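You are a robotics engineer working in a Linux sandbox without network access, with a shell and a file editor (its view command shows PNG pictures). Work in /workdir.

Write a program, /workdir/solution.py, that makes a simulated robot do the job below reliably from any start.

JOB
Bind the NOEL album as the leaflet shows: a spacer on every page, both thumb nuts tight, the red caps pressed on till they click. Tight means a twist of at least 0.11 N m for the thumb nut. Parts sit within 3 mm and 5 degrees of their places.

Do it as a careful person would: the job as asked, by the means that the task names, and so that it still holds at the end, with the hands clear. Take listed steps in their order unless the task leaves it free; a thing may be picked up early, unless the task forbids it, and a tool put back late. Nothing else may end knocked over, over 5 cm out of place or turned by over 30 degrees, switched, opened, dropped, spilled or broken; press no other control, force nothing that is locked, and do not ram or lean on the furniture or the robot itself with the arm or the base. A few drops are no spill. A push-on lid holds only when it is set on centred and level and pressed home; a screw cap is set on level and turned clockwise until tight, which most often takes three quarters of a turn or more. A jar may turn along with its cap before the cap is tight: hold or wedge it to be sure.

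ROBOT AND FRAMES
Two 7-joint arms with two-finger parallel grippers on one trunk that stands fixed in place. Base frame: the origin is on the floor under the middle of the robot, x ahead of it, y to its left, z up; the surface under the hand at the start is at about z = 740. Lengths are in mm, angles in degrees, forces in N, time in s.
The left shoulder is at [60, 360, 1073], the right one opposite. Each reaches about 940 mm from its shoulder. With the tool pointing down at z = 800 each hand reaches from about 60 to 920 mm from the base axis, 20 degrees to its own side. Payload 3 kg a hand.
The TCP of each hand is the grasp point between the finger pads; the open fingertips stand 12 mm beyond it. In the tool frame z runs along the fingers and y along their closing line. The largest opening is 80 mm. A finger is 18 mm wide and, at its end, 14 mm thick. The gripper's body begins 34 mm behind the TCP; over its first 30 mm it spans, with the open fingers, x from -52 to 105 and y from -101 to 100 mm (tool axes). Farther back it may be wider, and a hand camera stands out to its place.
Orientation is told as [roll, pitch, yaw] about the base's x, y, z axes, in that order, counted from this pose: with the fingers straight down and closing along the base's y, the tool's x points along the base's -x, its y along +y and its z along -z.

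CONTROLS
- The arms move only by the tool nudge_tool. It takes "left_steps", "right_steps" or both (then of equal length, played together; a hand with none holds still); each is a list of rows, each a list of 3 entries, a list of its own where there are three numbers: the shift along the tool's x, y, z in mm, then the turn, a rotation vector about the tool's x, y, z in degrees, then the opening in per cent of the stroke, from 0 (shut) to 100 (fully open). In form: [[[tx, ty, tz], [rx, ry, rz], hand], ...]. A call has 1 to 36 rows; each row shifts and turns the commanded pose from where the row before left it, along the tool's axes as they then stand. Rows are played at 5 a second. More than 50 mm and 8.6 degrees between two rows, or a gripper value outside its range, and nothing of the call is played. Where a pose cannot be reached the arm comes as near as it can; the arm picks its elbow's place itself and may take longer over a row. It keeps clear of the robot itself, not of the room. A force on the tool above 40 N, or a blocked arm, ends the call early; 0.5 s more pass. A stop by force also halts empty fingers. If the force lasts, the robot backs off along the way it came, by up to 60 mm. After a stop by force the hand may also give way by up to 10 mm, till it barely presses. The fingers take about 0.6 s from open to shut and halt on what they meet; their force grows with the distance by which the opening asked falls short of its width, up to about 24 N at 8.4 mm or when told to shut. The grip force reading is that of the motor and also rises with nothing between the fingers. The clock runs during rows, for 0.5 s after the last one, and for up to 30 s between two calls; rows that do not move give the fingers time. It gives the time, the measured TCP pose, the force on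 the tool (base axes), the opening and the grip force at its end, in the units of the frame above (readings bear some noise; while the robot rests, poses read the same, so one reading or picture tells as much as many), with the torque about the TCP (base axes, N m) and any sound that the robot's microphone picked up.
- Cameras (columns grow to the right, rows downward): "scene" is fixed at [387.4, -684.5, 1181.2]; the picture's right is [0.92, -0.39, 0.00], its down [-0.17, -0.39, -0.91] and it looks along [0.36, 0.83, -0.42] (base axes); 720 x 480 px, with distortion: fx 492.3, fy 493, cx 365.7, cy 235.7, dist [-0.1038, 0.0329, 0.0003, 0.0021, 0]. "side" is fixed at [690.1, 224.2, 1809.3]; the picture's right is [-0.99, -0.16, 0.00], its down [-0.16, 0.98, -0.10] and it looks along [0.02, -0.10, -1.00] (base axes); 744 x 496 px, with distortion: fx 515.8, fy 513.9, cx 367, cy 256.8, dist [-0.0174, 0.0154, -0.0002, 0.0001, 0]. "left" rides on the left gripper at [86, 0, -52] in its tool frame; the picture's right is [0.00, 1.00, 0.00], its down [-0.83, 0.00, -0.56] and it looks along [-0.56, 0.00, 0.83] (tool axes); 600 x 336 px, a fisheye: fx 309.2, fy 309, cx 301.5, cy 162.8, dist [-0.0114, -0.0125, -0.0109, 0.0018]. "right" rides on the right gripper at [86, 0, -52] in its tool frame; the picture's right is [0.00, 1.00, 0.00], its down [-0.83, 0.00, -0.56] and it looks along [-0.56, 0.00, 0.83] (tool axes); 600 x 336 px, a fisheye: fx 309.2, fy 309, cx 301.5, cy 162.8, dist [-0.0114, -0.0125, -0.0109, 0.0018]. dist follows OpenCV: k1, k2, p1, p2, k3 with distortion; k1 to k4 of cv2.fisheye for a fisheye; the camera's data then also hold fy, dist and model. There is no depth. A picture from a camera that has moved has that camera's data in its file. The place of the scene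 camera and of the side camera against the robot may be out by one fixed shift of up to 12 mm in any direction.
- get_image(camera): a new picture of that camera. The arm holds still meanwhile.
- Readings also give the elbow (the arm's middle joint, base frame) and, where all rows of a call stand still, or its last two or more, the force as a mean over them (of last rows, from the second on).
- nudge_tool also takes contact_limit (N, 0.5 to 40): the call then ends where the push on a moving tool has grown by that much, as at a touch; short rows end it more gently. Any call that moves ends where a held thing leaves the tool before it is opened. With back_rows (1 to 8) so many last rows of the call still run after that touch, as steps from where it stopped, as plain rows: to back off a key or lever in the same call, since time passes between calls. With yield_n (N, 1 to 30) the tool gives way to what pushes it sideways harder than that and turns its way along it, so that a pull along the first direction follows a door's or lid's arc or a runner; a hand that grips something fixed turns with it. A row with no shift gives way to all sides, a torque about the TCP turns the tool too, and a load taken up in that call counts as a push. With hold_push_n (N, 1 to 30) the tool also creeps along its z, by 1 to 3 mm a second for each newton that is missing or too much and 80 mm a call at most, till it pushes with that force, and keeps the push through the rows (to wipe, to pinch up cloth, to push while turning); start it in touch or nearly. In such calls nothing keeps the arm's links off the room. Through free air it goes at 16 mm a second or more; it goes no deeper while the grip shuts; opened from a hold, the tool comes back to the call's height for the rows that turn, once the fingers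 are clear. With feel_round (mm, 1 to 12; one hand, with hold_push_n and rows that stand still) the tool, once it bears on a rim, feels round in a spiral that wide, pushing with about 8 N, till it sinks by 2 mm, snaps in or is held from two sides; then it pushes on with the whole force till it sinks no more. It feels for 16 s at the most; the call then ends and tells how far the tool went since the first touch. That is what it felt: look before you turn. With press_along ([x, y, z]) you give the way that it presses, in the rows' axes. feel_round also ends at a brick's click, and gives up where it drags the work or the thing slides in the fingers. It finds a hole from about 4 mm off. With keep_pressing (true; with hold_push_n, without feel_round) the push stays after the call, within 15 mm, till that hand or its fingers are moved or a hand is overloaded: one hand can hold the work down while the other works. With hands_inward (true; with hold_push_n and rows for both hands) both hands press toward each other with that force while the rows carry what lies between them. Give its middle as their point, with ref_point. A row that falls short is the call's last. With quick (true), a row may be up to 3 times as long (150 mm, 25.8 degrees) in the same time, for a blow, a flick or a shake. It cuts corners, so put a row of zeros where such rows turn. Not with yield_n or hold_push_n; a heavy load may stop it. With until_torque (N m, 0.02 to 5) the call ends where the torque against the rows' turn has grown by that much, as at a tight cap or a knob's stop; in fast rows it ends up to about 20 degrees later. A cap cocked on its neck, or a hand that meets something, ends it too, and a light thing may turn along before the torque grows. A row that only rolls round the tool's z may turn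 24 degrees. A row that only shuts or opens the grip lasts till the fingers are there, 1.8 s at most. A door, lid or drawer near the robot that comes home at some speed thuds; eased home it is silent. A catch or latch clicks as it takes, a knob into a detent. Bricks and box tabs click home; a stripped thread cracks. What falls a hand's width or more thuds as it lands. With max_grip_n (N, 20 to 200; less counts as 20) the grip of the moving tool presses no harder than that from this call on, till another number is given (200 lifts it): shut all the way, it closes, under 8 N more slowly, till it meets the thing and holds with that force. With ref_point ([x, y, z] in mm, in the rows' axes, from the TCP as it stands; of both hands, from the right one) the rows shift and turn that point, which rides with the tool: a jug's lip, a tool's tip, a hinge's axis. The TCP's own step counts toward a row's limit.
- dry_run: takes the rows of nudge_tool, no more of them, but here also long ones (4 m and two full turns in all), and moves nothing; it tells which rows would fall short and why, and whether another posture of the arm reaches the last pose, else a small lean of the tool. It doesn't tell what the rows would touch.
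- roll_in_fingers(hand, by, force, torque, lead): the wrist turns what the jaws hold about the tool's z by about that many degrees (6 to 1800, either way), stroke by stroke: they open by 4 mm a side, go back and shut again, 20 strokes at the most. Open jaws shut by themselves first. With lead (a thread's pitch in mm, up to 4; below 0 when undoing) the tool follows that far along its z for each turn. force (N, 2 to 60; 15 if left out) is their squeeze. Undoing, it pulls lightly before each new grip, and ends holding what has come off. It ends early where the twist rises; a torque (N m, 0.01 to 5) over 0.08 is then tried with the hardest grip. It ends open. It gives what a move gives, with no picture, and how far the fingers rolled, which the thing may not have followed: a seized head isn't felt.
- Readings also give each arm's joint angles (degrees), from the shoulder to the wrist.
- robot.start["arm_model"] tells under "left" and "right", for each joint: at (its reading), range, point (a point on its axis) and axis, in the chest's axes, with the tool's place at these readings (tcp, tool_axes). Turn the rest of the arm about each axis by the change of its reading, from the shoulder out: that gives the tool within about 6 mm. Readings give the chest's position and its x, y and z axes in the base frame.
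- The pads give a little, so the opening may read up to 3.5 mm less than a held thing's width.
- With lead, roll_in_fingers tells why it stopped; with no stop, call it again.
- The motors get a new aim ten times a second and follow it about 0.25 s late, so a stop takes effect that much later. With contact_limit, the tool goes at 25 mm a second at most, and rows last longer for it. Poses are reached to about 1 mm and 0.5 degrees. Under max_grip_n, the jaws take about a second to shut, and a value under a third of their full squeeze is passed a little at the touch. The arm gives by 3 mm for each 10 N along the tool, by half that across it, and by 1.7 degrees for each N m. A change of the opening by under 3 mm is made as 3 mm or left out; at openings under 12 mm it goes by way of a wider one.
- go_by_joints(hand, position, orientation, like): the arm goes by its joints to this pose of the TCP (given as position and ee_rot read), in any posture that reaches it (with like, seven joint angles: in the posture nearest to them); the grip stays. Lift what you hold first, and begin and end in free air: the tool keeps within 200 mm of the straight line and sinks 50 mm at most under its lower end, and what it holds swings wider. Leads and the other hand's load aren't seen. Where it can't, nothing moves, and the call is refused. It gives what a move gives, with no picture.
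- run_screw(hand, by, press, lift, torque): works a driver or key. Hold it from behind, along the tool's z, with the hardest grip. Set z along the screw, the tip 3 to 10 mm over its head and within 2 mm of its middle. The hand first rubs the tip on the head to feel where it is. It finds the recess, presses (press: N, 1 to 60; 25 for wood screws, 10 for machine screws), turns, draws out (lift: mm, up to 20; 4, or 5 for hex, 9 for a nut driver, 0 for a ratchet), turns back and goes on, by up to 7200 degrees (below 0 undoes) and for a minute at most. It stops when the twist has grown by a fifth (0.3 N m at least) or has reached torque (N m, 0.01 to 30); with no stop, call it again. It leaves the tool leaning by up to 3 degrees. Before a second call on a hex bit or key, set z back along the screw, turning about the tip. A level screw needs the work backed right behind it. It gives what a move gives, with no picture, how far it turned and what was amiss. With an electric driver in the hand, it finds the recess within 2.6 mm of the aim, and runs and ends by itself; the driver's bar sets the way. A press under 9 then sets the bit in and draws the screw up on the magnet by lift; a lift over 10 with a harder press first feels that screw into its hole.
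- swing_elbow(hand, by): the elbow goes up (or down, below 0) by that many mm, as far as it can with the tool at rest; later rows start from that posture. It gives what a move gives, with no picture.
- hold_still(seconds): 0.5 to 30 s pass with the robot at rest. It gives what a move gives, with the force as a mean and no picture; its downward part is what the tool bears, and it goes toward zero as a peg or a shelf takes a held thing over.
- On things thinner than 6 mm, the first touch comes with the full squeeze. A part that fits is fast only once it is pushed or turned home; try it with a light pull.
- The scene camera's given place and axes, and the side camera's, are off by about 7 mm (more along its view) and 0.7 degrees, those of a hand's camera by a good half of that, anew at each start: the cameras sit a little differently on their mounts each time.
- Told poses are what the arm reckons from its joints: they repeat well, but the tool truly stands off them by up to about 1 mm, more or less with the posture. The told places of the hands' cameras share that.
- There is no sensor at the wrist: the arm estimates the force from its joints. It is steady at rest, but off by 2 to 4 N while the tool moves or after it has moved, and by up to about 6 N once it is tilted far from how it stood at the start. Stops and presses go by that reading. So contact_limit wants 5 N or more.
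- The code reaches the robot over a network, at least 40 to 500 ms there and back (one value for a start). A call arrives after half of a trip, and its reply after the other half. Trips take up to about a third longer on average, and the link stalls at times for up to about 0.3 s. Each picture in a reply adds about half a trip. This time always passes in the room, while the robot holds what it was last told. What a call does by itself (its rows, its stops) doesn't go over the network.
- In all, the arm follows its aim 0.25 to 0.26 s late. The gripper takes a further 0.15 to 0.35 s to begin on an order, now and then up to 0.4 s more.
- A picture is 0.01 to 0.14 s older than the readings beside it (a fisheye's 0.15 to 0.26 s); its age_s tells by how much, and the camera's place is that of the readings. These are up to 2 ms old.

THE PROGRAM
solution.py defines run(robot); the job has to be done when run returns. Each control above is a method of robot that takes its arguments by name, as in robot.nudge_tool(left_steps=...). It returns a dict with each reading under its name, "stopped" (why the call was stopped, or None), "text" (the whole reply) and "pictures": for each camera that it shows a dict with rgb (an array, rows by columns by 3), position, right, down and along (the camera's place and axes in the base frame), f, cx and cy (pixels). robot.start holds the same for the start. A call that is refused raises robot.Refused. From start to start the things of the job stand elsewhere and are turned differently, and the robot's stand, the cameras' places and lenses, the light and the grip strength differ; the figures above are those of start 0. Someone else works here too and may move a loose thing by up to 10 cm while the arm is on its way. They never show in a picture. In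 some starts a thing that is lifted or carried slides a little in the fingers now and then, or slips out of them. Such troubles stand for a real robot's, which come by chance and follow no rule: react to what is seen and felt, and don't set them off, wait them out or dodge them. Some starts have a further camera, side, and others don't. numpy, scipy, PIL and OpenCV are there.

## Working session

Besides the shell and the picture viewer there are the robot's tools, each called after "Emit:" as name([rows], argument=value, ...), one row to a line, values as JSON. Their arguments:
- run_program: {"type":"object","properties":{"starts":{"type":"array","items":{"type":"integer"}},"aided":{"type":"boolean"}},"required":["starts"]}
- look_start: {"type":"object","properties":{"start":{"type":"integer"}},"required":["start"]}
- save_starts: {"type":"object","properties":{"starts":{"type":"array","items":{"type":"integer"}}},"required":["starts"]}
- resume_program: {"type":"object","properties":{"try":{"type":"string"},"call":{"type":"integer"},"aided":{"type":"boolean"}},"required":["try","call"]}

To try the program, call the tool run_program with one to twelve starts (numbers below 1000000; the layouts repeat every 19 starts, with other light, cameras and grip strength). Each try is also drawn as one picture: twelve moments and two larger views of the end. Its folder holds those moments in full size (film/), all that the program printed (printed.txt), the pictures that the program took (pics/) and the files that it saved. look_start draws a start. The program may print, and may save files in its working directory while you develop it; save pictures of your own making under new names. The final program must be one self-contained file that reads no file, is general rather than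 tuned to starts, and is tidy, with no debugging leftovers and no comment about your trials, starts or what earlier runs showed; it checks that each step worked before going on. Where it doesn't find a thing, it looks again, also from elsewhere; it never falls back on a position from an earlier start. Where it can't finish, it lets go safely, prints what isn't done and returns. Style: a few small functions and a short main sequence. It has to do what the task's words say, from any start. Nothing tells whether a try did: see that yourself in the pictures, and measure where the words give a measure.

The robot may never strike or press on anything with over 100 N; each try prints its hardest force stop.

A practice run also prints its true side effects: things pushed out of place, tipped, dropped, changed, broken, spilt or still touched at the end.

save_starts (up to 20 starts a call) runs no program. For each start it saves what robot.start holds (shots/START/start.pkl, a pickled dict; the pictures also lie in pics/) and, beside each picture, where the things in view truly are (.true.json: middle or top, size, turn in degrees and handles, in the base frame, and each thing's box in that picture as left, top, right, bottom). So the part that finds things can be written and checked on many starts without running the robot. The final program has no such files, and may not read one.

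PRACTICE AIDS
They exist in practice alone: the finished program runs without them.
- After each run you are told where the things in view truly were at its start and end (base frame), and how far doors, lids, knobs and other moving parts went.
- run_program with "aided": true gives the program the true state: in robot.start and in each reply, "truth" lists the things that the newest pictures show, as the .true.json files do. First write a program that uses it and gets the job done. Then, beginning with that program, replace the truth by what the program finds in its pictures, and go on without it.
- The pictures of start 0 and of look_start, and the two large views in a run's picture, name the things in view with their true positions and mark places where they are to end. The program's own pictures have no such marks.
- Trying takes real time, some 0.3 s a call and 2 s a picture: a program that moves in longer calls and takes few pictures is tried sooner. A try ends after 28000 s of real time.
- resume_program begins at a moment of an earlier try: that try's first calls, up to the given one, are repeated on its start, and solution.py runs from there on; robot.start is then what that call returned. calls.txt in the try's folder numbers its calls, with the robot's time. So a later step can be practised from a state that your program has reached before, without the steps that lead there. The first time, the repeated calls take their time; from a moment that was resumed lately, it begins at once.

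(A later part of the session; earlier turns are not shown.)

```bash
cd /workdir; cat src/a_geom.py src/b_vision.py
```

```text
"""Bind the NOEL album. Lengths are in mm, angles in degrees, poses are 4x4 matrices."""
import contextlib
import copy
import functools
import itertools
from dataclasses import dataclass, replace

import cv2
import numpy as np
from scipy import ndimage, optimize
from scipy.spatial.transform import Rotation

inv, norm = np.linalg.inv, np.linalg.norm


class Trouble(Exception):
    """A step did not go as planned."""


# ------------------------------------------------------------------ poses

def shift(x=0.0, y=0.0, z=0.0):
    pose = np.eye(4)
    pose[:3, 3] = x, y, z
    return pose


def spin(x=0.0, y=0.0, z=0.0):
    pose = np.eye(4)
    pose[:3, :3] = Rotation.from_rotvec([x, y, z], degrees=True).as_matrix()
    return pose


def step(six):
    return shift(*six[:3]) @ spin(*six[3:])


def six_of(pose):
    return np.r_[pose[:3, 3], Rotation.from_matrix(pose[:3, :3]).as_rotvec(degrees=True)]


def frame(point, yaw=0.0):
    return shift(*point) @ spin(z=yaw)


def carry(pose, points):
    return np.asarray(points, float) @ pose[:3, :3].T + pose[:3, 3]


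def about(point, turn):
    """The motion that applies a turn about a fixed point."""
    return shift(*point) @ turn @ shift(*-np.asarray(point))


def lean_and_yaw(pose):
    """Split an orientation into spin(*lean) @ spin(z=yaw), with a level lean vector."""
    axis = np.cross([0, 0, 1], pose[:3, 2])
    lean = axis / (norm(axis) + 1e-12) * tilt_of(pose)
    level = spin(*-lean) @ pose
    return lean, np.degrees(np.arctan2(level[1, 0], level[0, 0]))


def tilt_of(pose):
    return np.degrees(np.arccos(np.clip(pose[2, 2], -1, 1)))


def yaw_of(pose):
    return np.degrees(np.arctan2(pose[1, 0], pose[0, 0]))


def levelled(pose):
    return frame(pose[:3, 3], yaw_of(pose))


def wrap(angle):
    return (angle + 180) % 360 - 180


DOWN = spin(y=180)  # turns a frame with z up into a tool frame that points down


# ------------------------------------------------------------------ the kit

BOARD_TOP, TABLE_TOP = 746.0, 740.0  # each hand shifts its heights so that these hold
BOARD_SIZE, GRID = (840, 300), 25.4
REST = 7.0            # height of the rests on which the flat parts are laid out
PITCH = 21.0          # half the distance between two holes, posts or brads
POST, BRAD = 35.5, 7.0  # their heights
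STUD, LEAD = 6.0, 0.8   # how far the posts stand out of the front cover; the lead of their thread
PLAY = 1.0            # how far a hole can lie off its post
BRADS = (32.0, 74.0)  # how far the brads stand from the front cover's holes
PEGS = ((355, -117), (305, -117), (330, -74), (280, -74))  # on the board, from its middle
BLUE, WHITE, DARK = (81, 94, 101), (240, 238, 228), (25, 28, 30)


@dataclass(eq=False)
class Flat:
    """A flat part. Its origin is on its top face between the holes; x runs to the free end."""
    name: str
    ends: tuple
    half: float
    thick: float
    colour: tuple
    corner: float = 4.0
    holes: tuple = ((0, -PITCH), (0, PITCH))
    photo: tuple = None
    raised: tuple = ()
    pattern: np.ndarray = None
    pose: np.ndarray = None
    fallen: bool = False

    @property
    def middle(self):
        return sum(self.ends) / 2

    @property
    def centre(self):
        return carry(self.pose, [self.middle, 0, 0])

    @property
    def extent(self):
        return self.ends, (-self.half, self.half), (-self.thick, 0)

    def boxes(self):
        """Boxes that cover the part, each as x from, x to, y from, y to and top."""
        return [(*self.ends, -self.half, self.half, 0), *self.raised]


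@dataclass(eq=False)
class Knob:
    """A nut or a cap. Its origin is at its mouth; z runs to the closed end."""
    name: str
    radius: float
    height: float
    hues: tuple  # from and to of log(red / green), and of log(red / blue)
    pose: np.ndarray = None
    fallen: bool = False
    clicked: bool = False

    @property
    def centre(self):
        return carry(self.pose, [0, 0, self.height / 2])

    @property
    def width(self):
        return 2 * self.radius

    @property
    def extent(self):
        return (-self.radius, self.radius), (-self.radius, self.radius), (0, self.height)

    @property
    def tilt(self):
        """0 if it stands upright, 90 if it lies, 180 if it stands on its head."""
        return 90 * round(tilt_of(self.pose) / 90)

    @property
    def rise(self):
        """How far its top stands over its centre."""
        return self.radius if self.tilt == 90 else self.height / 2

    def discord(self, colours):
        """How far the colours of some pixels are from its own."""
        logs = np.log(colours + 10)
        hues = np.percentile(logs[:, :1] - logs[:, 1:], 65, axis=0)
        return norm(hues - np.clip(hues, *np.transpose(self.hues)))

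    def posed(self, point, yaw, tilt, clear=0.0):
        """Its pose over a point of the floor, with the closed end tilted toward yaw."""
        rise = self.height / 2 * abs(np.cos(np.radians(tilt))) + self.radius * np.sin(np.radians(tilt))
        return frame(point, yaw) @ shift(z=rise + clear) @ spin(y=tilt) @ shift(z=-self.height / 2)


def page(letter, length, colour):
    photo = (18, length - 46)
    return Flat(f"page {letter}", (-12, length - 12), 30, 3, colour, photo=photo, raised=[(*photo, -22, 22, 3)])


def make_kit():
    jig = [(4, 34, -41, 41, 1), (174, 204, -41, 41, 1), (-23, 231, -13, 13, 1)]
    posts = [(-3, 3, y - 3, y + 3, POST) for y in (-PITCH, PITCH)]
    back = Flat("back cover", (-12, 220), 30, 2.5, (175, 70, 75), corner=0.1, holes=(), raised=jig + posts)
    pages = [page("L", 228, (65, 135, 80)), page("E", 196, (215, 135, 135)),
             page("O", 164, (115, 165, 210)), page("N", 132, (215, 175, 80))]
    spacers = [Flat("spacer", (-12, 12), 30, 3.5, (220, 190, 140)) for _ in pages]
    cover = Flat("front cover", (-12, 88), 30, 3, (220, 212, 208), raised=[(x - 3, x + 3, -3, 3, BRAD) for x in BRADS])
    label = Flat("label", (-29, 29), 14, 2, (215, 185, 100), corner=9,
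                 holes=((-PITCH, 0), (PITCH, 0)))
    return back, pages, spacers, cover, label


def ring(centre, radius, z, count):
    """Points and tangents of a level circle."""
    a = (np.arange(count) + 0.5) * 2 * np.pi / count
    return np.c_[centre[0] + radius * np.cos(a), centre[1] + radius * np.sin(a), np.full(count, z),
                 -np.sin(a), np.cos(a), np.zeros(count)]


def line(a, b, spacing=2.0):
    a, b = np.array(a, float), np.array(b, float)
    count = max(1, int(norm(b - a) / spacing))
    points = a + np.outer((np.arange(count) + 0.5) / count, b - a)
    return np.c_[points, np.tile((b - a) / norm(b - a), (count, 1))]


def outline(ends, half, corner, z):
    """Points and tangents of a rounded rectangle, anticlockwise."""
    (x0, x1), y, r = ends, half, corner
    pieces = [line((x0 + r, -y, z), (x1 - r, -y, z)), line((x1, r - y, z), (x1, y - r, z)),
              line((x1 - r, y, z), (x0 + r, y, z)), line((x0, y - r, z), (x0, r - y, z))]
    count = int(r * 0.8)
    if count:
        for k, centre in enumerate([(x1 - r, y - r), (x0 + r, y - r), (x0 + r, r - y), (x1 - r, r - y)]):
            pieces.append(ring(centre, r, z, 4 * count)[k * count:(k + 1) * count])
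    return np.vstack(pieces)


def facing(edges, eye):
    """Those edge points of an anticlockwise outline whose wall the eye sees."""
    outward = np.c_[edges[:, 4], -edges[:, 3]]
    return edges[(outward * (eye[:2] - edges[:, :2])).sum(1) > 0]


def flanks(centre, radius, z0, z1, eye, spacing=1.0):
    """The two lines along which an upright cylinder stands out against its background."""
    to_eye = eye[:2] - centre
    a = np.arctan2(to_eye[1], to_eye[0])
    b = np.arccos(min(1.0, radius / norm(to_eye)))
    feet = [centre + radius * np.array([np.cos(c), np.sin(c)]) for c in (a - b, a + b)]
    return np.vstack([line((*foot, z0), (*foot, z1), spacing) for foot in feet])


def flat_edges(part, eye):
    """The edges of a flat part as seen from eye (in its frame), as rows of point and tangent."""
    pieces = [outline(part.ends, part.half, part.corner, 0),
              facing(outline(part.ends, part.half, part.corner, -part.thick), eye)]
    pieces += [ring(hole, 2.9, 0, 24) for hole in part.holes]
    if part.photo:
        pieces += [outline(part.photo, 22, 0.1, 3), facing(outline(part.photo, 22, 0.1, 0), eye)]
    if part.name == "label":
        pieces += [outline((-13.5, 13.5), 10.5, 1.5, 0)]
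    if part.name == "back cover":
        pieces += [post_edges(eye, 2)]
    if part.name == "front cover":
        pieces += [piece for x in BRADS for piece in (flanks(np.array([x, 0]), 2.2, 0.5, BRAD - 1, eye), ring((x, 0), 1.6, BRAD, 12))]
    return np.vstack(pieces)


def post_edges(eye, bottom):
    pieces = []
    for post in np.array([[0, -PITCH], [0, PITCH]]):
        tip = ring(post, 1.6, POST, 12)
        pieces += [flanks(post, 2.5, bottom, POST - 1.5, eye), facing(tip, 2 * np.r_[post, 0] - eye)]
    return np.vstack(pieces)


def knob_edges(knob, eye):
    r, h, axis, bevel = knob.radius, knob.height, np.zeros(2), 0.14 * knob.radius
    pieces = [flanks(axis, r, 1, h - bevel, eye), facing(ring(axis, r, h - bevel, 40), eye)]
    if eye[2] > h:
        pieces += [ring(axis, r - bevel, h, 48)]
    if eye[2] < 0:
        pieces += [ring(axis, r - 0.3, 0, 48), ring(axis, 2.7, 0, 16)]
    else:
        pieces += [facing(ring(axis, r, 0.3, 24), eye)]
    return np.vstack(pieces)


def edges_of(part):
    return lambda eye: (knob_edges if isinstance(part, Knob) else flat_edges)(part, eye)


def sketch(part, res, rim):
    """A rough picture of a flat part on the board, from above; rows run along its x."""
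    fine = 4
    size = np.ceil(np.array([part.ends[1] - part.ends[0] + 2 * rim, 2 * (part.half + rim)]) / res).astype(int)
    x, y = [(np.arange(n * fine) - (n * fine - 1) / 2) * res / fine for n in size]
    x, y = np.meshgrid(x + part.middle, y, indexing="ij")

    def box(x0, x1, y0, y1):
        return (x > x0) & (x < x1) & (y > y0) & (y < y1)

    picture = np.full(x.shape + (3,), BLUE, np.float32)
    picture[box(*part.ends, -part.half, part.half)] = part.colour
    if part.photo:
        x0, x1 = part.photo
        picture[box(x0, x1, -22, 22)] = WHITE
        picture[box(x0 + 1.5, x1 - 1.5, -20.5, 20.5)] = 150, 120, 70
        picture[box(x0 + 1.5, x1 - 1.5, -20.5, -9)] = 85, 70, 60
        picture[box(x1 + 5, x1 + 30, -20, 20)] = (np.array(part.colour) + WHITE) / 2
    if part.name == "label":
        picture[box(-13.5, 13.5, -10.5, 10.5)] = WHITE
        picture[np.hypot(x, y) < 7.5] = 220, 150, 150
    if part.name == "back cover":
        x, y = np.abs(x - part.middle), np.abs(y)
        picture[box(71, 101, 30.5, 40.5) | box(116.5, 126.5, -1, 13.5)] = 225, 180, 115
    for hole in part.holes:
        picture[np.hypot(x - hole[0], y - hole[1]) < 3] = DARK
    return cv2.resize(picture, tuple(size[::-1]), interpolation=cv2.INTER_AREA)


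# ------------------------------------------------------------------ seeing

class View:
    """A picture of a hand camera, with the poses of that camera and of its tool."""

    def __init__(self, picture, camera, tool, width):
        self.lens = picture
        self.rgb = picture["rgb"].astype(np.float32)
        self.camera, self.tool, self.gradients = camera, tool, {}
        rows, columns = self.rgb.shape[:2]
        self.clear = np.zeros((rows, columns), np.uint8)
        cv2.circle(self.clear, (columns // 2, rows // 2), int(1.02 * picture["f"]), 1, -1)
        self.clear[:2] = self.clear[-2:] = self.clear[:, :2] = self.clear[:, -2:] = 0
        for side in (-1, 1):
            for xs, ys, zs in (((-10, 10), (-0.5, 15.5), (-9, 13)), ((-13, 13), (7, 29), (-45, -8))):
                self.hide(tool, xs, side * np.add(ys, width / 2), zs)

    def hide(self, pose, xs, ys, zs):
        """Leave out what a box covers."""
        points = list(itertools.product(np.linspace(*xs, 8), np.linspace(*ys, 4), zs))
        cv2.fillConvexPoly(self.clear, cv2.convexHull(self.project(carry(pose, points)).astype(np.int32)), 0)

    def without(self, boxes):
        """A copy that leaves out what some boxes cover, each given as a pose and its extent."""
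        view = copy.copy(self)
        view.clear = self.clear.copy()
        for pose, extent in boxes:
            view.hide(pose, *extent)
        return view

    def bend(self, angle):
        return angle * (1 + sum(k * angle ** (2 * i + 2) for i, k in enumerate(self.lens["dist"])))

    def project(self, points, camera=None):
        q = carry(inv(self.camera if camera is None else camera), points)
        r = np.hypot(q[..., 0], q[..., 1]) + 1e-9
        scale = self.bend(np.minimum(np.arctan2(r, q[..., 2]), 1.3)) / r
        return np.stack([self.lens["f"] * scale * q[..., 0] + self.lens["cx"],
                         self.lens["fy"] * scale * q[..., 1] + self.lens["cy"]], -1)

    def onto(self, pixels, height):
        """The points at a height that these pixels show."""
        xy = (np.asarray(pixels, float) - [self.lens["cx"], self.lens["cy"]]) / [self.lens["f"], self.lens["fy"]]
        bent = angle = norm(xy, axis=-1, keepdims=True) + 1e-9
        for _ in range(6):
            angle = angle * bent / self.bend(angle)
        rays = np.concatenate([xy / bent * np.sin(angle), np.cos(angle)], -1) @ self.camera[:3, :3].T
        return self.camera[:3, 3] + rays * (height - self.camera[2, 3]) / rays[..., 2:]

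    def sample(self, image, pixels, how=cv2.INTER_LINEAR):
        pixels = pixels.astype(np.float32)
        return cv2.remap(image, pixels[..., 0], pixels[..., 1], how)

    def sees(self, pixels):
        return self.sample(self.clear, np.atleast_3d(pixels.T).T, cv2.INTER_NEAREST).reshape(pixels.shape[:-1]) > 0

    def plan(self, pose, half, res):
        """The picture laid onto the xy plane of pose: image, where it is valid, and its points."""
        x, y = np.meshgrid(*[np.arange(-int(h / res), int(h / res) + 1) * res for h in half], indexing="ij")
        points = carry(pose, np.stack([x, y, 0 * x], -1))
        pixels = self.project(points)
        spread = res * self.lens["f"] / abs(self.camera[2, 3] - pose[2, 3])
        rgb = cv2.GaussianBlur(self.rgb, (0, 0), 0.35 * spread) if spread > 1.5 else self.rgb
        return self.sample(rgb, pixels), self.sees(pixels), points

    def eye(self, pose):
        return carry(inv(pose), self.camera[:3, 3])

    def contrast(self, blur):
        """Colour gradients along columns and rows, relative to the brightness nearby."""
        if blur not in self.gradients:
            smooth = cv2.GaussianBlur(self.rgb, (0, 0), blur)
            level = cv2.GaussianBlur(self.rgb.mean(2), (0, 0), 5)[..., None] + 25
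            self.gradients[blur] = [np.gradient(smooth, axis=axis) / level for axis in (1, 0)]
        return self.gradients[blur]


def edge_pixels(view, edges, pose):
    """Where edge points lie in the picture, and their normals there."""
    pixels = view.project(carry(pose, edges[:, :3]))
    along = view.project(carry(pose, edges[:, :3] + 0.1 * edges[:, 3:])) - pixels
    along /= norm(along, axis=1, keepdims=True) + 1e-9
    return pixels, along[:, ::-1] * [1, -1]


def edge_strength(view, contrast, pixels, normals):
    """The colour step across the normals, less a part of the step along them."""
    gu, gv = (view.sample(g, pixels) for g in contrast)
    nu, nv = normals[..., :1], normals[..., 1:]
    return np.maximum(norm(gu * nu + gv * nv, axis=-1) - 0.7 * norm(gu * nv - gv * nu, axis=-1), 0)


def search(view, model, pose, reach, count=5):
    """Of the poses within reach (six bounds, in the part's axes), those most backed by edges."""
    edges = model(view.eye(pose))
    pixels, normals = edge_pixels(view, edges, pose)
    near = view.sees(pixels)
    if near.sum() < 12:
        return [pose]
    keep = np.flatnonzero(near)[::1 + near.sum() // 260]
    points, normals, contrast = edges[keep, :3], normals[keep], view.contrast(1.5)
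    grain = 3.0 * norm(view.eye(pose)) / view.lens["f"]
    strides = [grain] * 3 + [np.degrees(grain / np.percentile(norm(points, axis=1), 70))] * 3
    axes = [np.linspace(-r, r, 2 * int(np.ceil(r / s)) + 1) for r, s in zip(reach, strides)]
    shifts, scores = np.array(list(itertools.product(*axes[:3]))), []
    for turn in itertools.product(*axes[3:]):
        pixels = view.project(carry(pose, carry(spin(*turn), points) + shifts[:, None]))
        strength = edge_strength(view, contrast, pixels, normals) * view.sees(pixels)
        scores.append((strength / (strength + 0.03)).mean(1))
    scores = np.array(scores).T.reshape([len(axis) for axis in axes])
    tops = np.argwhere(scores == ndimage.maximum_filter(scores, 3))
    tops = tops[np.argsort(-scores[tuple(tops.T)])[:count]]
    return [pose @ step([axis[i] for axis, i in zip(axes, top)]) for top in tops]


def refine(views, model, pose, doubt):
    """Pull a pose onto the edges nearby. Gives it with the share of the edges that agree."""
    start, offsets = pose, np.arange(-7, 7.1, 0.25)
    contrasts = [view.contrast(0.9) for view in views]
    prior = np.diag(1 / np.square(doubt))
    for blur in (2.5, 1.8, 1.2, 0.8, 0.6):
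        slopes, peaks = [], []
        for view, contrast in zip(views, contrasts):
            edges = model(view.eye(pose))
            edges = edges[view.sees(view.project(carry(pose, edges[:, :3])))]
            if len(edges) < 12:
                return start, 0.0
            pixels, normals = edge_pixels(view, edges, pose)
            moved = [view.project(carry(pose @ step(d), edges[:, :3])) - pixels for d in 0.01 * np.eye(6)]
            slopes.append(np.stack([(m * normals).sum(1) for m in moved], 1) / 0.01)
            s = edge_strength(view, contrast, pixels[:, None] + offsets[:, None] * normals[:, None], normals[:, None])
            s = ndimage.gaussian_filter1d(s, 1.5, axis=1)
            peaks.append((s == ndimage.maximum_filter1d(s, 7, axis=1)) * s ** 2 / (s ** 2 + 0.025 ** 2))
        slopes, peaks, change = np.vstack(slopes), np.vstack(peaks), np.zeros(6)
        for _ in range(8):
            pull = peaks * np.exp(-0.5 * ((offsets - (slopes @ change)[:, None]) / blur) ** 2)
            total = pull.sum(1)
            weight, target = total / (total + 0.25), pull @ offsets / (total + 1e-9)
            change = np.linalg.solve(slopes.T @ (weight[:, None] * slopes) / 4 + prior,
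                                     slopes.T @ (weight * target) / 4 - prior @ six_of(inv(start) @ pose))
        pose = pose @ step(change)
    agree = peaks * np.exp(-0.5 * (offsets - (slopes @ change)[:, None]) ** 2)
    return pose, float(agree.max(1).mean())


def fit(view, model, pose, reach, doubt):
    return max((refine([view], model, guess, doubt) for guess in search(view, model, pose, reach)),
               key=lambda result: result[1])


def blueness(image):
    return np.log((image[..., 2] + 8) / (image[..., 0] + 8))


def colour_gains(view, pose):
    """The gains that take a camera's colour cast off the board, which fills most of the plan round pose."""
    image, valid, _ = view.plan(pose, (110, 110), 2)
    colours = image[valid][np.argsort(blueness(image[valid]))]
    gains = BLUE / np.median(colours[len(colours) * 3 // 5:len(colours) * 4 // 5], 0)
    return gains / gains.mean()


def crossings(view, pose):
    """Points near pose where two lines of the board's grid cross; pose gives their direction."""
    res = 0.5
    image, valid, points = view.plan(pose, (110, 110), res)
    grey = np.log(image.sum(2) + 10)
    across = -ndimage.gaussian_filter(grey, (1.6, 8), order=(2, 0))
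    along = -ndimage.gaussian_filter(grey, (8, 1.6), order=(0, 2))
    bare = ndimage.minimum_filter(valid & (blueness(cv2.blur(image, (5, 5))) > 0.05), 25, mode="constant")
    both = np.minimum(across, along)
    found = []
    for i, j in np.argwhere((both == ndimage.maximum_filter(both, 31)) & (both > 0.003) & bare):
        peak = [(a - c) / (2 * (a - 2 * b + c) - 1e-9) for a, b, c in (across[i - 1:i + 2, j], along[i, j - 1:j + 2])]
        if max(np.abs(peak)) < 1.5:
            found.append(points[i, j] + pose[:3, :2] @ peak * res)
    return np.array(found).reshape(-1, 3)


def features(image, part):
    """What a flat part is told by. One that fell may lie in shadow or on the album, so hues count more."""
    if not part.fallen:
        return image
    logs = np.log(image + 10)
    own = np.exp(-(norm(np.diff(logs - np.log(np.add(part.colour, 10))), axis=2) / 0.1) ** 2)
    return np.dstack([logs - 0.8 * logs.mean(2, keepdims=True), own * (part.name == "spacer")]).astype(np.float32)


def match(view, part, centre, yaws, count):
    """Rough poses of a flat part near centre, best first, with their likeness to its sketch."""
    res = 2.0 if part.photo or not part.holes else 1.5
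    template = features(cv2.GaussianBlur(sketch(part, res, 7 if part.holes else 14), (0, 0), 0.7), part)
    image, valid, points = view.plan(frame(centre), (290, 290), res)
    image[~valid] = np.median(image[valid], 0) if valid.any() else 0
    image = features(image, part)
    size, middle = image.shape[0], (np.array(template.shape[:2]) - 1) / 2
    found = []
    for yaw in yaws:
        turn = cv2.getRotationMatrix2D(((size - 1) / 2,) * 2, -yaw, 1)
        turned = cv2.warpAffine(image, turn, (size, size), borderMode=cv2.BORDER_REPLICATE)
        for flip in (0, 180):
            likeness = cv2.matchTemplate(turned, template[::-1, ::-1].copy() if flip else template, cv2.TM_CCOEFF_NORMED)
            for _ in range(count + 1):
                _, best, _, (j, i) = cv2.minMaxLoc(likeness)
                cv2.circle(likeness, (j, i), int(20 / res), -1, -1)
                x, y = (np.array([i, j]) + middle - (size - 1) / 2) * res
                found.append((best, frame(centre, yaw) @ shift(x, y) @ spin(z=flip)))
    kept = []
    for likeness, pose in sorted(found, key=lambda f: -f[0]):
        if all(norm(pose[:2, 3] - other[:2, 3]) > 22 for _, other in kept):
            kept.append((likeness, pose))
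        if len(kept) == count:
            break
    return [(likeness, pose @ shift(-part.middle)) for likeness, pose in kept]


def off_colour(view, part, pose):
    """How far the margin of a page is from its own hue. Pages look alike but for that."""
    pixels = view.project(carry(pose, outline(np.add(part.ends, (4, -4)), part.half - 4, 0.1, 0)[:, :3]))
    colours = view.sample(view.rgb, pixels[None])[0][view.sees(pixels)]
    if not (part.photo and len(colours)):
        return 0.0
    return max(0.0, norm(np.diff(np.log(colours.mean(0) + 10) - np.log(np.add(part.colour, 10)))) - 0.3)


def tints(view, part, pose, rim=0.0):
    """The fine changes of colour on a flat part's face and a rim round it, at 0.5 mm a cell."""
    half = np.ptp(part.ends) / 2 - 2 + rim, part.half - 2 + rim
    image, valid, _ = view.plan(pose @ shift(part.middle), half, 0.5)
    valid = ndimage.binary_erosion(valid, iterations=3, border_value=1)[..., None].astype(np.float32)
    tint = np.diff(np.log(image + 10), axis=2) * valid
    fine, broad = (ndimage.gaussian_filter(tint, (s, s, 0)) / (ndimage.gaussian_filter(valid, (s, s, 0)) + 1e-6) for s in (1.2, 6))
    return np.tanh((fine - broad) / 0.06) * valid


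def trace(view, part, pose, reach, depth=0.0):
    """The pose within reach at which a flat part's pattern best matches the picture, and how well."""
    middle = shift(part.middle)
    stages = [(reach, [spin(z=turn) for turn in np.arange(-reach, reach + 1, 2) / 2]),
              (2 + depth, [shift(z=z) for z in np.arange(-depth, depth + 0.1, 0.25)]),
              (2, [spin(z=turn) for turn in np.linspace(-0.6, 0.6, 5)])]
    for rim, changes in stages:
        poses = [pose @ middle @ change @ inv(middle) for change in changes]
        scores = np.array([cv2.matchTemplate(tints(view, part, p, rim), part.pattern, cv2.TM_CCOEFF_NORMED) for p in poses])
        best = scores.max((1, 2)).argmax()
        peak = np.maximum(scores[best] - 0.9 * scores.max(), 0) + 1e-12
        pose = poses[best] @ shift(*np.array(ndimage.center_of_mass(peak)) / 2 - rim)
    return pose, scores.max()


def roundness(image):
    """How much of a circle of edges, as wide as a nut or cap, lies round each cell of a plan at 1 mm a cell."""
    gx, gy = np.gradient(cv2.GaussianBlur(np.log(image + 15), (0, 0), 0.9), axis=(0, 1))
    arcs = []
    for x, y in ring((0, 0), 1, 0, 24)[:12, :2].tolist():
        strength = np.maximum(norm(gx * x + gy * y, axis=2) - norm(gy * x - gx * y, axis=2), 0)
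        strength /= strength + 0.015
        arcs += [np.max([np.roll(strength, (round(r * x), round(r * y)), (0, 1)) for r in radii], 0)
                 for radii in ((6.5, 7.5, 8.5), (-6.5, -7.5, -8.5))]
    return cv2.GaussianBlur(np.mean(arcs, 0), (0, 0), 0.8)
```

```bash
cd /workdir; cat src/c_hand.py src/d_bench.py
```

```text
# ------------------------------------------------------------------ the hands

ARM, WRIST, OFFSET = 719.4, 207.0, 88.0  # shoulder to wrist; wrist to TCP along and across the tool
FINGER = 12.0                            # the fingertips stand this far beyond the TCP
CAMERA = (86.2, 0, -51.6)                # the camera's place on the tool


class Hand:
    """One arm with its gripper and its camera."""

    def __init__(self, robot, name):
        self.robot, self.name = robot, name
        self.side = 1 if name == "left" else -1
        self.shoulder = np.add(robot.start["chest position"], robot.start["arm_model"][name]["point"][0])
        self.mount, self.gains, self.rise, self.bias = np.eye(4), np.ones(3), 0.0, np.zeros(3)
        self.squint = np.eye(4)  # from the board as this hand alone sees it to the board as both do
        self.opening, self.parked, self.clicks = 80.0, False, 0
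        self.read(robot.start)

    def read(self, reply):
        self.reply = reply
        pose = shift(*reply[self.name + "_position"])
        pose[:3, :3] = Rotation.from_euler("xyz", reply[self.name + "_ee_rot"], degrees=True).as_matrix()
        self.pose = shift(*self.bias + [0, 0, self.rise]) @ pose @ DOWN
        self.width = reply[self.name + "_width"]
        self.force = np.array(reply[self.name + "_force"])
        self.clicks += any(sound in reply["text"] for sound in ("snap", "click"))
        return reply["stopped"]

    def look(self):
        """Take a picture, and bring the tool's reading into line with the camera's."""
        picture = self.robot.get_image(camera=self.name)["pictures"][self.name]
        camera = shift(*np.add(picture["position"], [0, 0, self.rise]))
        camera[:3, :3] = Rotation.from_matrix(np.c_[picture["right"], picture["down"], picture["along"]]).as_matrix()
        miss = camera[:3, 3] - carry(self.pose, CAMERA)
        self.bias, self.pose = self.bias + miss, shift(*miss) @ self.pose
        picture = {**picture, "rgb": np.minimum(picture["rgb"] * self.gains, 255).astype(np.uint8)}
        return View(picture, camera @ self.mount, self.pose, self.width)

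    def heading(self, point):
        """The direction from the shoulder to a point."""
        return np.degrees(np.arctan2(point[1] - self.shoulder[1], point[0] - self.shoulder[0]))

    def twist(self, pose):
        """How far the last joint stands from the middle of its range, which is 164 either way."""
        return wrap(lean_and_yaw(pose @ DOWN)[1] - self.heading(pose[:3, 3]) + 45 * self.side)

    def slack(self, pose):
        """By how much the arm is longer than this pose needs."""
        to_shoulder = self.shoulder + [0, 0, self.rise] - carry(pose, [0, 0, -WRIST])
        along = to_shoulder @ pose[:3, 2]
        return ARM - np.hypot(along, np.sqrt(to_shoulder @ to_shoulder - along ** 2) - OFFSET)

    def can(self, pose, leeway=0.0):
        """Whether the arm's length, its wrist and the other, parked hand allow a pose."""
        return self.slack(pose) >= 6 - 2 * leeway and abs(self.twist(pose)) <= 156 + 4 * leeway and -self.side * pose[1, 3] < 205 + 5 * leeway

    def leaning(self, pose, pivot=None, most=12.0):
        """The pose, leant about the pivot toward the shoulder as far as the arm's length asks."""
        pivot = pose[:3, 3] if pivot is None else pivot
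        axis = carry(spin(z=self.heading(pivot)), [0, -1, 0])
        for angle in np.arange(0, most + 0.1, 0.25):
            leant = about(pivot, spin(*axis * angle)) @ pose
            if self.slack(leant) >= 6:
                break
        return leant

    def path(self, start, goal, pace):
        """Poses on a straight line, turning the way that the wrist allows."""
        (lean0, yaw0), (lean1, _) = lean_and_yaw(start @ DOWN), lean_and_yaw(goal @ DOWN)
        turn = (self.twist(goal) + self.heading(goal[:3, 3])) - (self.twist(start) + self.heading(start[:3, 3]))
        way = goal[:3, 3] - start[:3, 3]
        count = int(np.ceil(max(norm(way) / pace, np.hypot(turn, norm(lean1 - lean0)) / 7.5, 1e-6)))
        shares = np.arange(1, count + 1) / count
        if count > 2:
            shares = np.r_[0.4 / count, shares[:-1], 1 - 0.4 / count, 1]
        return [shift(*start[:3, 3] + s * way) @ spin(*lean0 + s * (lean1 - lean0)) @ spin(z=yaw0 + s * turn) @ DOWN
                for s in shares]

    def play(self, poses, **options):
        """Run through the poses. Gives the reason if that ended early."""
        poses = [self.pose] + list(poses)
        sixes = [six_of(inv(a) @ b).round(3).tolist() for a, b in zip(poses, poses[1:])]
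        rows = [[six[:3], six[3:], self.opening / 0.8] for six in sixes]
        for i in range(0, len(rows), 36):
            if self.read(self.robot.nudge_tool(**{self.name + "_steps": rows[i:i + 36]}, **options)):
                break
        return self.reply["stopped"]

    def move(self, *goals, pace=40.0, rest=0):
        poses = [self.pose]
        for goal in goals:
            poses += self.path(poses[-1], goal, pace)
        if self.play(poses[1:] + poses[-1:] * rest):
            raise Trouble(self.reply["stopped"])
        if norm(self.pose[:3, 3] - poses[-1][:3, 3]) > 8:
            raise Trouble(f"the {self.name} hand fell short of its goal")

    def feel(self, goal, limit=8.0, pace=4.0, rest=2):
        """Move slowly toward the goal. Tells whether something was touched on the way."""
        poses = self.path(self.pose, goal, pace)
        return bool(self.play(poses + poses[-1:] * rest, contact_limit=limit))

    def lift(self, height, pace=12.0):
        self.move(shift(z=height) @ self.pose, pace=pace, rest=2)

    def draw(self, height):
        """Rise gently. Tells whether that went freely."""
        return not self.feel(shift(z=height) @ self.pose, 15, pace=5)

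    def travel(self, goal, height):
        """Go to the goal by way of a height, and come to rest there."""
        way = [shift(z=height - pose[2, 3]) @ pose for pose in (self.pose, goal) if pose[2, 3] < height - 1]
        self.move(*way, goal, rest=2)

    def settle(self, point, target, within=0.4):
        """Shift until a point that rides with the tool stands at the target, or something is in the way."""
        before = np.inf
        for _ in range(4):
            miss = target - carry(self.pose, point)
            if (norm(miss[:2]) < within and abs(miss[2]) < 2 * within) or norm(miss) > max(1.2, 0.8 * before):
                break
            self.move(shift(*miss) @ self.pose, rest=1)
            before = norm(miss)

    def grip(self, opening):
        self.opening = float(np.clip(opening, 0, 80))
        self.play([self.pose])

    def holds(self, width):
        return -4 < self.width - width < 2

    def bearing(self, depth):
        """The shift with which the tool bears straight down; under load the arm also gives outward."""
        return shift(*depth * carry(spin(z=self.heading(self.pose[:3, 3])), [-0.5, 0, -1]))

    def push(self, force):
        """Press straight down until something clicks or the force is reached, and ease off. Tells whether it clicked."""
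        start, clicks, asked = self.pose[:3, 3], self.clicks, np.zeros(3)
        for _ in range(18):
            change = shift(*(start - self.pose[:3, 3]) * [0.5, 0.5, 0]) @ self.bearing(2)
            asked += change[:3, 3]
            if self.play([change @ self.pose] * 3):
                raise Trouble(self.reply["stopped"])
            if self.clicks > clicks or self.force[2] > force:
                break
        strain = asked + (start - self.pose[:3, 3]) * [0, 0, 1]
        self.play([shift(*-share * strain) @ self.pose for share in (0.25, 0.5, 0.75, 1, 1)])
        return self.clicks > clicks

    def screw(self, axis, angle, **options):
        """Turn clockwise down a thread, bearing lightly on it. Tells whether the turn ended early."""
        self.play([self.bearing(1.1) @ self.pose] * 3)
        return self.play([axis @ shift(z=-LEAD * a / 360) @ spin(z=-a) @ inv(axis) @ self.pose
                          for a in np.arange(7.5, angle + 1, 7.5)], **options)

    def park(self):
        if not self.parked:
            self.travel(frame((560, 460 * self.side, 930), -30 * self.side) @ DOWN, 850)
        self.parked = True


@functools.cache
def underside(width, opening):
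    """Points of the hand that face the table, for the fingers' sweep from an opening to a width."""
    def patch(xs, ys, z, spacing):
        return list(itertools.product(*[np.linspace(*r, int(np.ptp(r) / spacing) + 2) for r in (xs, ys)], [z]))

    points = patch((-9, 9), (width / 2, opening / 2 + 14), FINGER, 3) + patch((-13, 13), (width / 2 + 7, opening / 2 + 29), -8, 5)
    points += patch((-30, 30), (0, 100), -34, 7) + patch((-52, -30), (0, 40), -41, 7)
    points += patch((30, 93), (0, 30), -45, 7) + patch((110, 110), (0, 30), -69, 7)
    return np.vstack([points, np.multiply(points, [1, -1, 1])])


def find_board(views):
    """The middle of the board, which is bluer and darker than the table round it, turned along its length."""
    votes = weights = 0
    for view in views:
        image, valid, points = view.plan(frame((750, 0, BOARD_TOP)), (400, 800), 4)
        merit = 2 * blueness(image) - np.log(image.mean(2) + 8)
        merit = np.clip((merit - np.percentile(merit[valid], 30)) / np.ptp(np.percentile(merit[valid], [30, 90])), 0, 1)
        weight = valid / norm(points - view.camera[:3, 3], axis=2) ** 2
        votes, weights = votes + weight * (merit - 0.4), weights + weight
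    best = []
    for yaw in range(-135, -44, 3):
        inner, whole, outer = (cv2.fillConvexPoly(np.zeros((261, 261), np.float32), cv2.boxPoints(
            ((130, 130), np.add(BOARD_SIZE[::-1], rim) / 4, -yaw)).round().astype(np.int32), 1) for rim in (-60, 0, 60))
        kernel = 2 * whole - inner - outer + 0.2 * whole
        score = cv2.filter2D((votes / (weights + 1e-12)).astype(np.float32), -1, kernel, borderType=cv2.BORDER_CONSTANT)
        best.append((score.max(), tuple(points.reshape(-1, 3)[score.argmax()]), yaw))
    return frame(*max(best)[1:])


def calibrate(hand, spot):
    """Find the camera's true seat on the hand, and the board's height, from the grid around spot."""
    sightings, lattice, guess = [], spot, np.zeros(12)

    def misses(x):
        return np.concatenate([(view.project(carry(lattice @ step(x[6:]), nodes), view.camera @ step(x[:6])) - pixels).ravel()
                               for view, nodes, pixels in sightings] + [x * [0.1, 0.1, 0.1, 1, 1, 1, 0, 0, 0.02, 3, 3, 0]])

    for turn, pitch in ((0, 0), (45, 25), (90, 0), (135, -10), (170, 25)):
        goal = frame(spot[:3, 3] + [0, 0, 85], hand.heading(spot[:3, 3]) - hand.side * turn) @ spin(y=pitch) @ DOWN
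        hand.travel(goal, 830)
        if not sightings:
            hand.gains = hand.gains * colour_gains(hand.look(), spot)
        told = hand.look()
        view = View(told.lens, told.camera @ step(guess[:6]), told.tool, hand.width)
        points = crossings(view, lattice @ step(guess[6:]))
        if len(points) < 8:
            continue
        if not sightings:
            lattice = first_lattice(view, points, lattice)
        pixels = view.project(points)
        local = carry(inv(lattice @ step(guess[6:])), view.onto(pixels, (lattice @ step(guess[6:]))[2, 3]))
        phase = np.angle(np.exp(2j * np.pi * local / GRID).mean(0)) * GRID / (2 * np.pi)
        sightings.append((told, np.round((local - phase) / GRID) * GRID * [1, 1, 0], pixels))
        result = optimize.least_squares(misses, guess, loss="cauchy", f_scale=0.7)
        guess = result.x
    if len(sightings) < 4 or np.median(np.abs(result.fun)) > 0.6:
        raise Trouble(f"the {hand.name} camera could not be calibrated")
    hand.mount = hand.mount @ step(guess[:6])
    hand.rise += BOARD_TOP - (lattice @ step(guess[6:]))[2, 3]
    hand.read(hand.reply)
    return yaw_of(lattice @ step(guess[6:]))


def first_lattice(view, points, rough):
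    """The grid's height, direction and one of its crossings, from the steps between crossings."""
    steps = (points[:, None] - points)[..., :2].reshape(-1, 2)
    steps = steps[np.abs(norm(steps, axis=1) / GRID - 1) < 0.22]
    if len(steps) < 8:
        raise Trouble("the board's grid is not in view")
    eye = view.camera[:3, 3]
    points = eye + (points - eye) * GRID / np.median(norm(steps, axis=1))
    yaw = yaw_of(rough) + np.median(wrap(4 * (np.degrees(np.arctan2(steps[:, 1], steps[:, 0])) - yaw_of(rough)))) / 4
    pose = frame(points.mean(0), yaw)
    phase = np.angle(np.exp(2j * np.pi * carry(inv(pose), points) / GRID).mean(0))
    return pose @ shift(*phase[:2] * GRID / (2 * np.pi))



# ------------------------------------------------------------------ the bench

def box_corners(pose, box, margin):
    x0, x1, y0, y1, top = box
    return carry(pose, [(x0 - margin, y0 - margin, top), (x1 + margin, y0 - margin, top),
                        (x1 + margin, y1 + margin, top), (x0 - margin, y1 + margin, top)])


def covers_of(part, margin):
    """Level polygons that cover a part from above."""
    if isinstance(part, Flat):
        return [box_corners(part.pose, box, margin) for box in part.boxes()]
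    radius = np.hypot(part.radius, part.height / 2) if part.tilt == 90 else part.radius
    return [ring(part.centre, radius + margin, part.centre[2] + part.rise, 16)[:, :3]]


def relief(polygons):
    """A function that tells the height of the highest polygon, or of the table, at any points."""
    heights, corner = np.full((900, 2000), TABLE_TOP, np.float32), np.array([300, -1000])
    for polygon in sorted(polygons, key=lambda p: p[:, 2].max()):
        cells = np.round(16 * (polygon[:, :2] - corner))[:, ::-1].astype(np.int32)
        cv2.fillConvexPoly(heights, cells, polygon[:, 2].max(), shift=4)

    def height(points):
        cells = np.clip(np.round(points[..., :2] - corner).astype(int), 0, np.subtract(heights.shape, 1))
        return heights[cells[..., 0], cells[..., 1]]
    return height


def zone(parts, margin):
    """A function that tells which points lie on or beside any of the parts."""
    height = relief([polygon for part in parts for polygon in covers_of(part, margin)])
    return lambda points: height(points) > TABLE_TOP


class Bench:
    """What is known about the things on the table."""

    def __init__(self, pose):
        self.board = Flat("board", (-420, 420), 150, 6, BLUE, corner=0.1, holes=(), pose=pose)
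        self.back, self.pages, self.spacers, self.cover, self.label = make_kit()
        self.flats = [self.back, *self.pages, self.cover, *self.spacers, self.label]
        self.nuts = [Knob("thumb nut", 8.5, 12, ((0, 0.14), (0.05, 0.32))) for _ in range(2)]
        self.caps = [Knob("cap", 7, 9, ((0.65, 3), (0.65, 3))) for _ in range(2)]
        self.knobs = self.nuts + self.caps
        self.bound, self.rests, self.row = [self.back], [], []
        self.bumps = []  # where the fingers met something
        self.jig = None  # the back cover's pose on the board

    def known(self, without=()):
        return [part for part in self.flats + self.knobs + self.rests if part.pose is not None and part not in without]

    def ground(self, without=(), margin=1.5):
        """The relief of the bench. A loose spacer or the back cover stands out more, lest it be gripped with a page on it."""
        polygons = covers_of(self.board, 2 * margin)
        for part in self.bumps + self.known(without):
            guard = 3 if part in self.spacers and part not in self.bound else 0.8 * (part is self.back)
            polygons += [polygon + [0, 0, guard * (margin > 0)] for polygon in covers_of(part, margin)]
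        return relief(polygons)

    def inside(self, points):
        """How far points lie within the board's edge."""
        return (np.divide(BOARD_SIZE, 2) - np.abs(carry(inv(self.board.pose), points)[..., :2])).min(-1)

    def floors(self, point):
        """The heights at which a nut or cap near a point may stand."""
        ground = self.ground(self.knobs, 0)
        heights, counts = np.unique(ground(np.vstack([ring(point, radius, 0, 12) for radius in (3, 6, 9, 12)])).round(), return_counts=True)
        return heights[counts > 5]

    def note_rests(self):
        """The board has pegs, and rests that stay behind when the flat parts are taken."""
        self.rests = [Flat("peg", (-2, 2), 2, 4, BLUE, pose=self.board.pose @ shift(x, y, 4)) for x, y in PEGS]
        for part in self.flats[1:]:
            if part.pose is not None and part.pose[2, 3] > BOARD_TOP + REST:
                middle, length = frame((*part.centre[:2], BOARD_TOP + REST), yaw_of(part.pose)), np.ptp(part.ends)
                if length > 90:
                    self.rests += [Flat("rest", (-4, 4), 20, REST, BLUE, pose=middle @ shift(3.5 + way * length)) for way in (-0.316, 0.316)]
                else:
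                    x, y = (6, 13) if part in self.spacers else (20, 6)
                    self.rests.append(Flat("rest", (-x, x), y, REST, BLUE, pose=middle))
                    self.row += self.rests[-1:] * (part in self.spacers)

    def note_bump(self, tool, opening):
        """Something stands under one of the fingertips."""
        for side in (-1, 1):
            self.bumps.append(Flat("bump", (-6, 6), 5, 1, DARK, pose=tool @ shift(0, side * (opening / 2 + 7), FINGER)))

    def resting(self, part, pose):
        """The pose that a flat part takes when it falls straight down from a pose."""
        middle = levelled(pose @ shift(part.middle))
        local = np.array(list(itertools.product(np.arange(*part.ends, 2.0) - part.middle, np.arange(1 - part.half, part.half, 2.0))))
        heights = self.ground([part], 0)(carry(middle, np.c_[local, 0 * local[:, 0]]))
        z, along, across = optimize.linprog([1, 0, 0], -np.c_[np.ones(len(local)), local], -heights, bounds=[(0, None)] + [(-0.5, 0.5)] * 2).x
        tilt = spin(*np.degrees(np.arctan([across, -along])))
        return frame((*middle[:2, 3], z), yaw_of(pose)) @ tilt @ shift(-part.middle, 0, part.thick)

    def fit_flat(self, view, part, rough):
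        """Refine a rough pose from above, trying also how the part would lie on what is there."""
        pose, agreed = fit(view, edges_of(part), rough, (4, 4, 0, 0, 0, 3), (4, 4, 3, 0.3, 0.3, 3))
        results = [(levelled(pose), agreed)]
        if self.rests:
            pixel = view.project(carry(rough, [part.middle, 0, 0]))
            for _ in range(2):
                rough = self.resting(part, rough)
                centre = carry(rough, [part.middle, 0, 0])
                rough = shift(*view.onto(pixel, centre[2]) - centre) @ rough
            results.append(fit(view, edges_of(part), rough, (9, 5, 0, 0, 0, 3), (5, 5, 3, 3, 2, 3)))
        return max(results, key=lambda result: result[1])

    def find_flats(self, views, wanted, yaws=range(0, 180, 5)):
        """Give the wanted flat parts their poses from pictures taken from above."""
        found = []
        for part, view in itertools.product({part.name: part for part in wanted}.values(), views):
            count = 2 + sum(part.name == other.name for other in self.flats)
            centre = view.onto([view.lens["cx"], view.lens["cy"]], BOARD_TOP + part.thick + REST * (part is not self.back))
            for likeness, rough in match(view, part, centre, yaws, count):
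                if likeness > 0.35 and self.near(carry(rough, [part.middle, 0, 0])):
                    pose, agreed = self.fit_flat(view, part, rough)
                    doubt = off_colour(view, part, pose) + norm(view.eye(pose @ shift(part.middle))[:2]) / 1500
                    found.append((likeness + agreed - doubt, part.name, pose))
        for score, name, pose in sorted(found, key=lambda f: -f[0]):
            part = next((part for part in wanted if part.name == name and part.pose is None), None)
            if part and score > 0.85 and not self.taken(part, pose):
                part.pose = pose

    def near(self, point):
        """Whether a point lies on the board or on the table beside it, short of the leaflet."""
        x, y, _ = carry(inv(self.board.pose), point)
        return abs(x) < self.board.ends[1] + 110 and -self.board.half - 45 < y < self.board.half + 12

    def taken(self, part, pose):
        """Whether a known part lies at that pose. One that fell may lie on others."""
        others = self.known(self.knobs + self.rests)
        if part.fallen:
            return any(norm((other.pose - pose)[:2, 3]) < 12 for other in others if part in self.spacers and other not in self.bound)
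        middle_line = carry(pose, [(x, 0, 0) for x in np.linspace(part.ends[0] + 6, part.ends[1] - 6, 12)])
        return zone(others, 0)(middle_line).mean() > 0.3

    def knob_spots(self, views, knob):
        """Where pictures from above suggest that a nut or cap stands, likeliest first, with the likelihood."""
        found, disc = [], np.argwhere(norm(np.indices((11, 11)) - 5, axis=0) < 5.5) - 5
        ground, taken = self.ground(self.knobs, 0), zone([other for other in self.knobs if other.pose is not None], 6)
        for view in views:
            image, valid, points = view.plan(frame(view.onto([view.lens["cx"], view.lens["cy"]], BOARD_TOP + 8)), (260, 300), 1.0)
            bare = view.without((part.pose, part.extent) for part in self.known())
            score = roundness(image) * ndimage.minimum_filter(valid, 13, mode="constant")
            for cell in np.argwhere((score == ndimage.maximum_filter(score, 13)) & (score > 0.35)):
                point = points[tuple(cell)]
                pixel = view.project(point[None])
                for _ in range(2):
                    point = view.onto(pixel[0], ground(point) + 8)
                slant = norm(point[:2] - view.camera[:2, 3]) / (view.camera[2, 3] - point[2])
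                doubt = 1.5 * knob.discord(image[tuple((cell + disc).T)]) + 0.1 * slant ** 2 + 0.3 * (not bare.sees(pixel)[0])
                if self.near(point) and not taken(point):
                    found.append((score[tuple(cell)] - doubt, point - [0, 0, 8]))
        spots = []
        for likelihood, point in sorted(found, key=lambda f: -f[0]):
            if all(norm(point[:2] - other[:2]) > 13 for _, other in spots):
                spots.append((likelihood, point))
        return spots

    def move_album(self, motion):
        for part in self.bound:
            part.pose = motion @ part.pose

    def move_board(self, pose):
        """Note that the board has slid, and the things on it too."""
        motion = frame((*pose[:2, 3], BOARD_TOP), yaw_of(pose)) @ inv(self.board.pose)
        for part in [part for part in self.known(self.bound) if self.inside(part.centre) > 0] + [self.board]:
            part.pose = motion @ part.pose
        if self.jig is not None and norm((self.board.pose @ self.jig - self.back.pose)[:2, 3]) > 9:
            self.move_album(self.board.pose @ self.jig @ inv(self.back.pose))

    def forget(self, point):
        """The loose flat parts near a point may have been pushed about."""
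        for part in self.known(self.bound + self.knobs + self.rests):
            if norm(part.centre - point) < 70:
                part.pose, part.fallen = None, True

    def busy(self, without):
        """A function that tells which points the fingers or a flat part may yet need."""
        loose = [part for part in self.flats if part.pose is not None and part not in self.bound + without]
        beside, lane = zone(loose + [self.back], 34), zone(self.row, 56 if set(loose) & set(self.pages) else 0)
        return lambda points: beside(points) | lane(points)

    def free_spots(self, part):
        """Points of the board with room for the fingers all round, those in easy reach of both hands first."""
        points = carry(self.board.pose, [(x, y, 0) for x in range(-390, 391, 15) for y in range(-120, 121, 15)])
        points = points[~zone(self.known([part]), 26)(points) & ~self.busy([part])(points)]
        return sorted(points, key=lambda point: point[0] + 0.7 * abs(point[1]))
```

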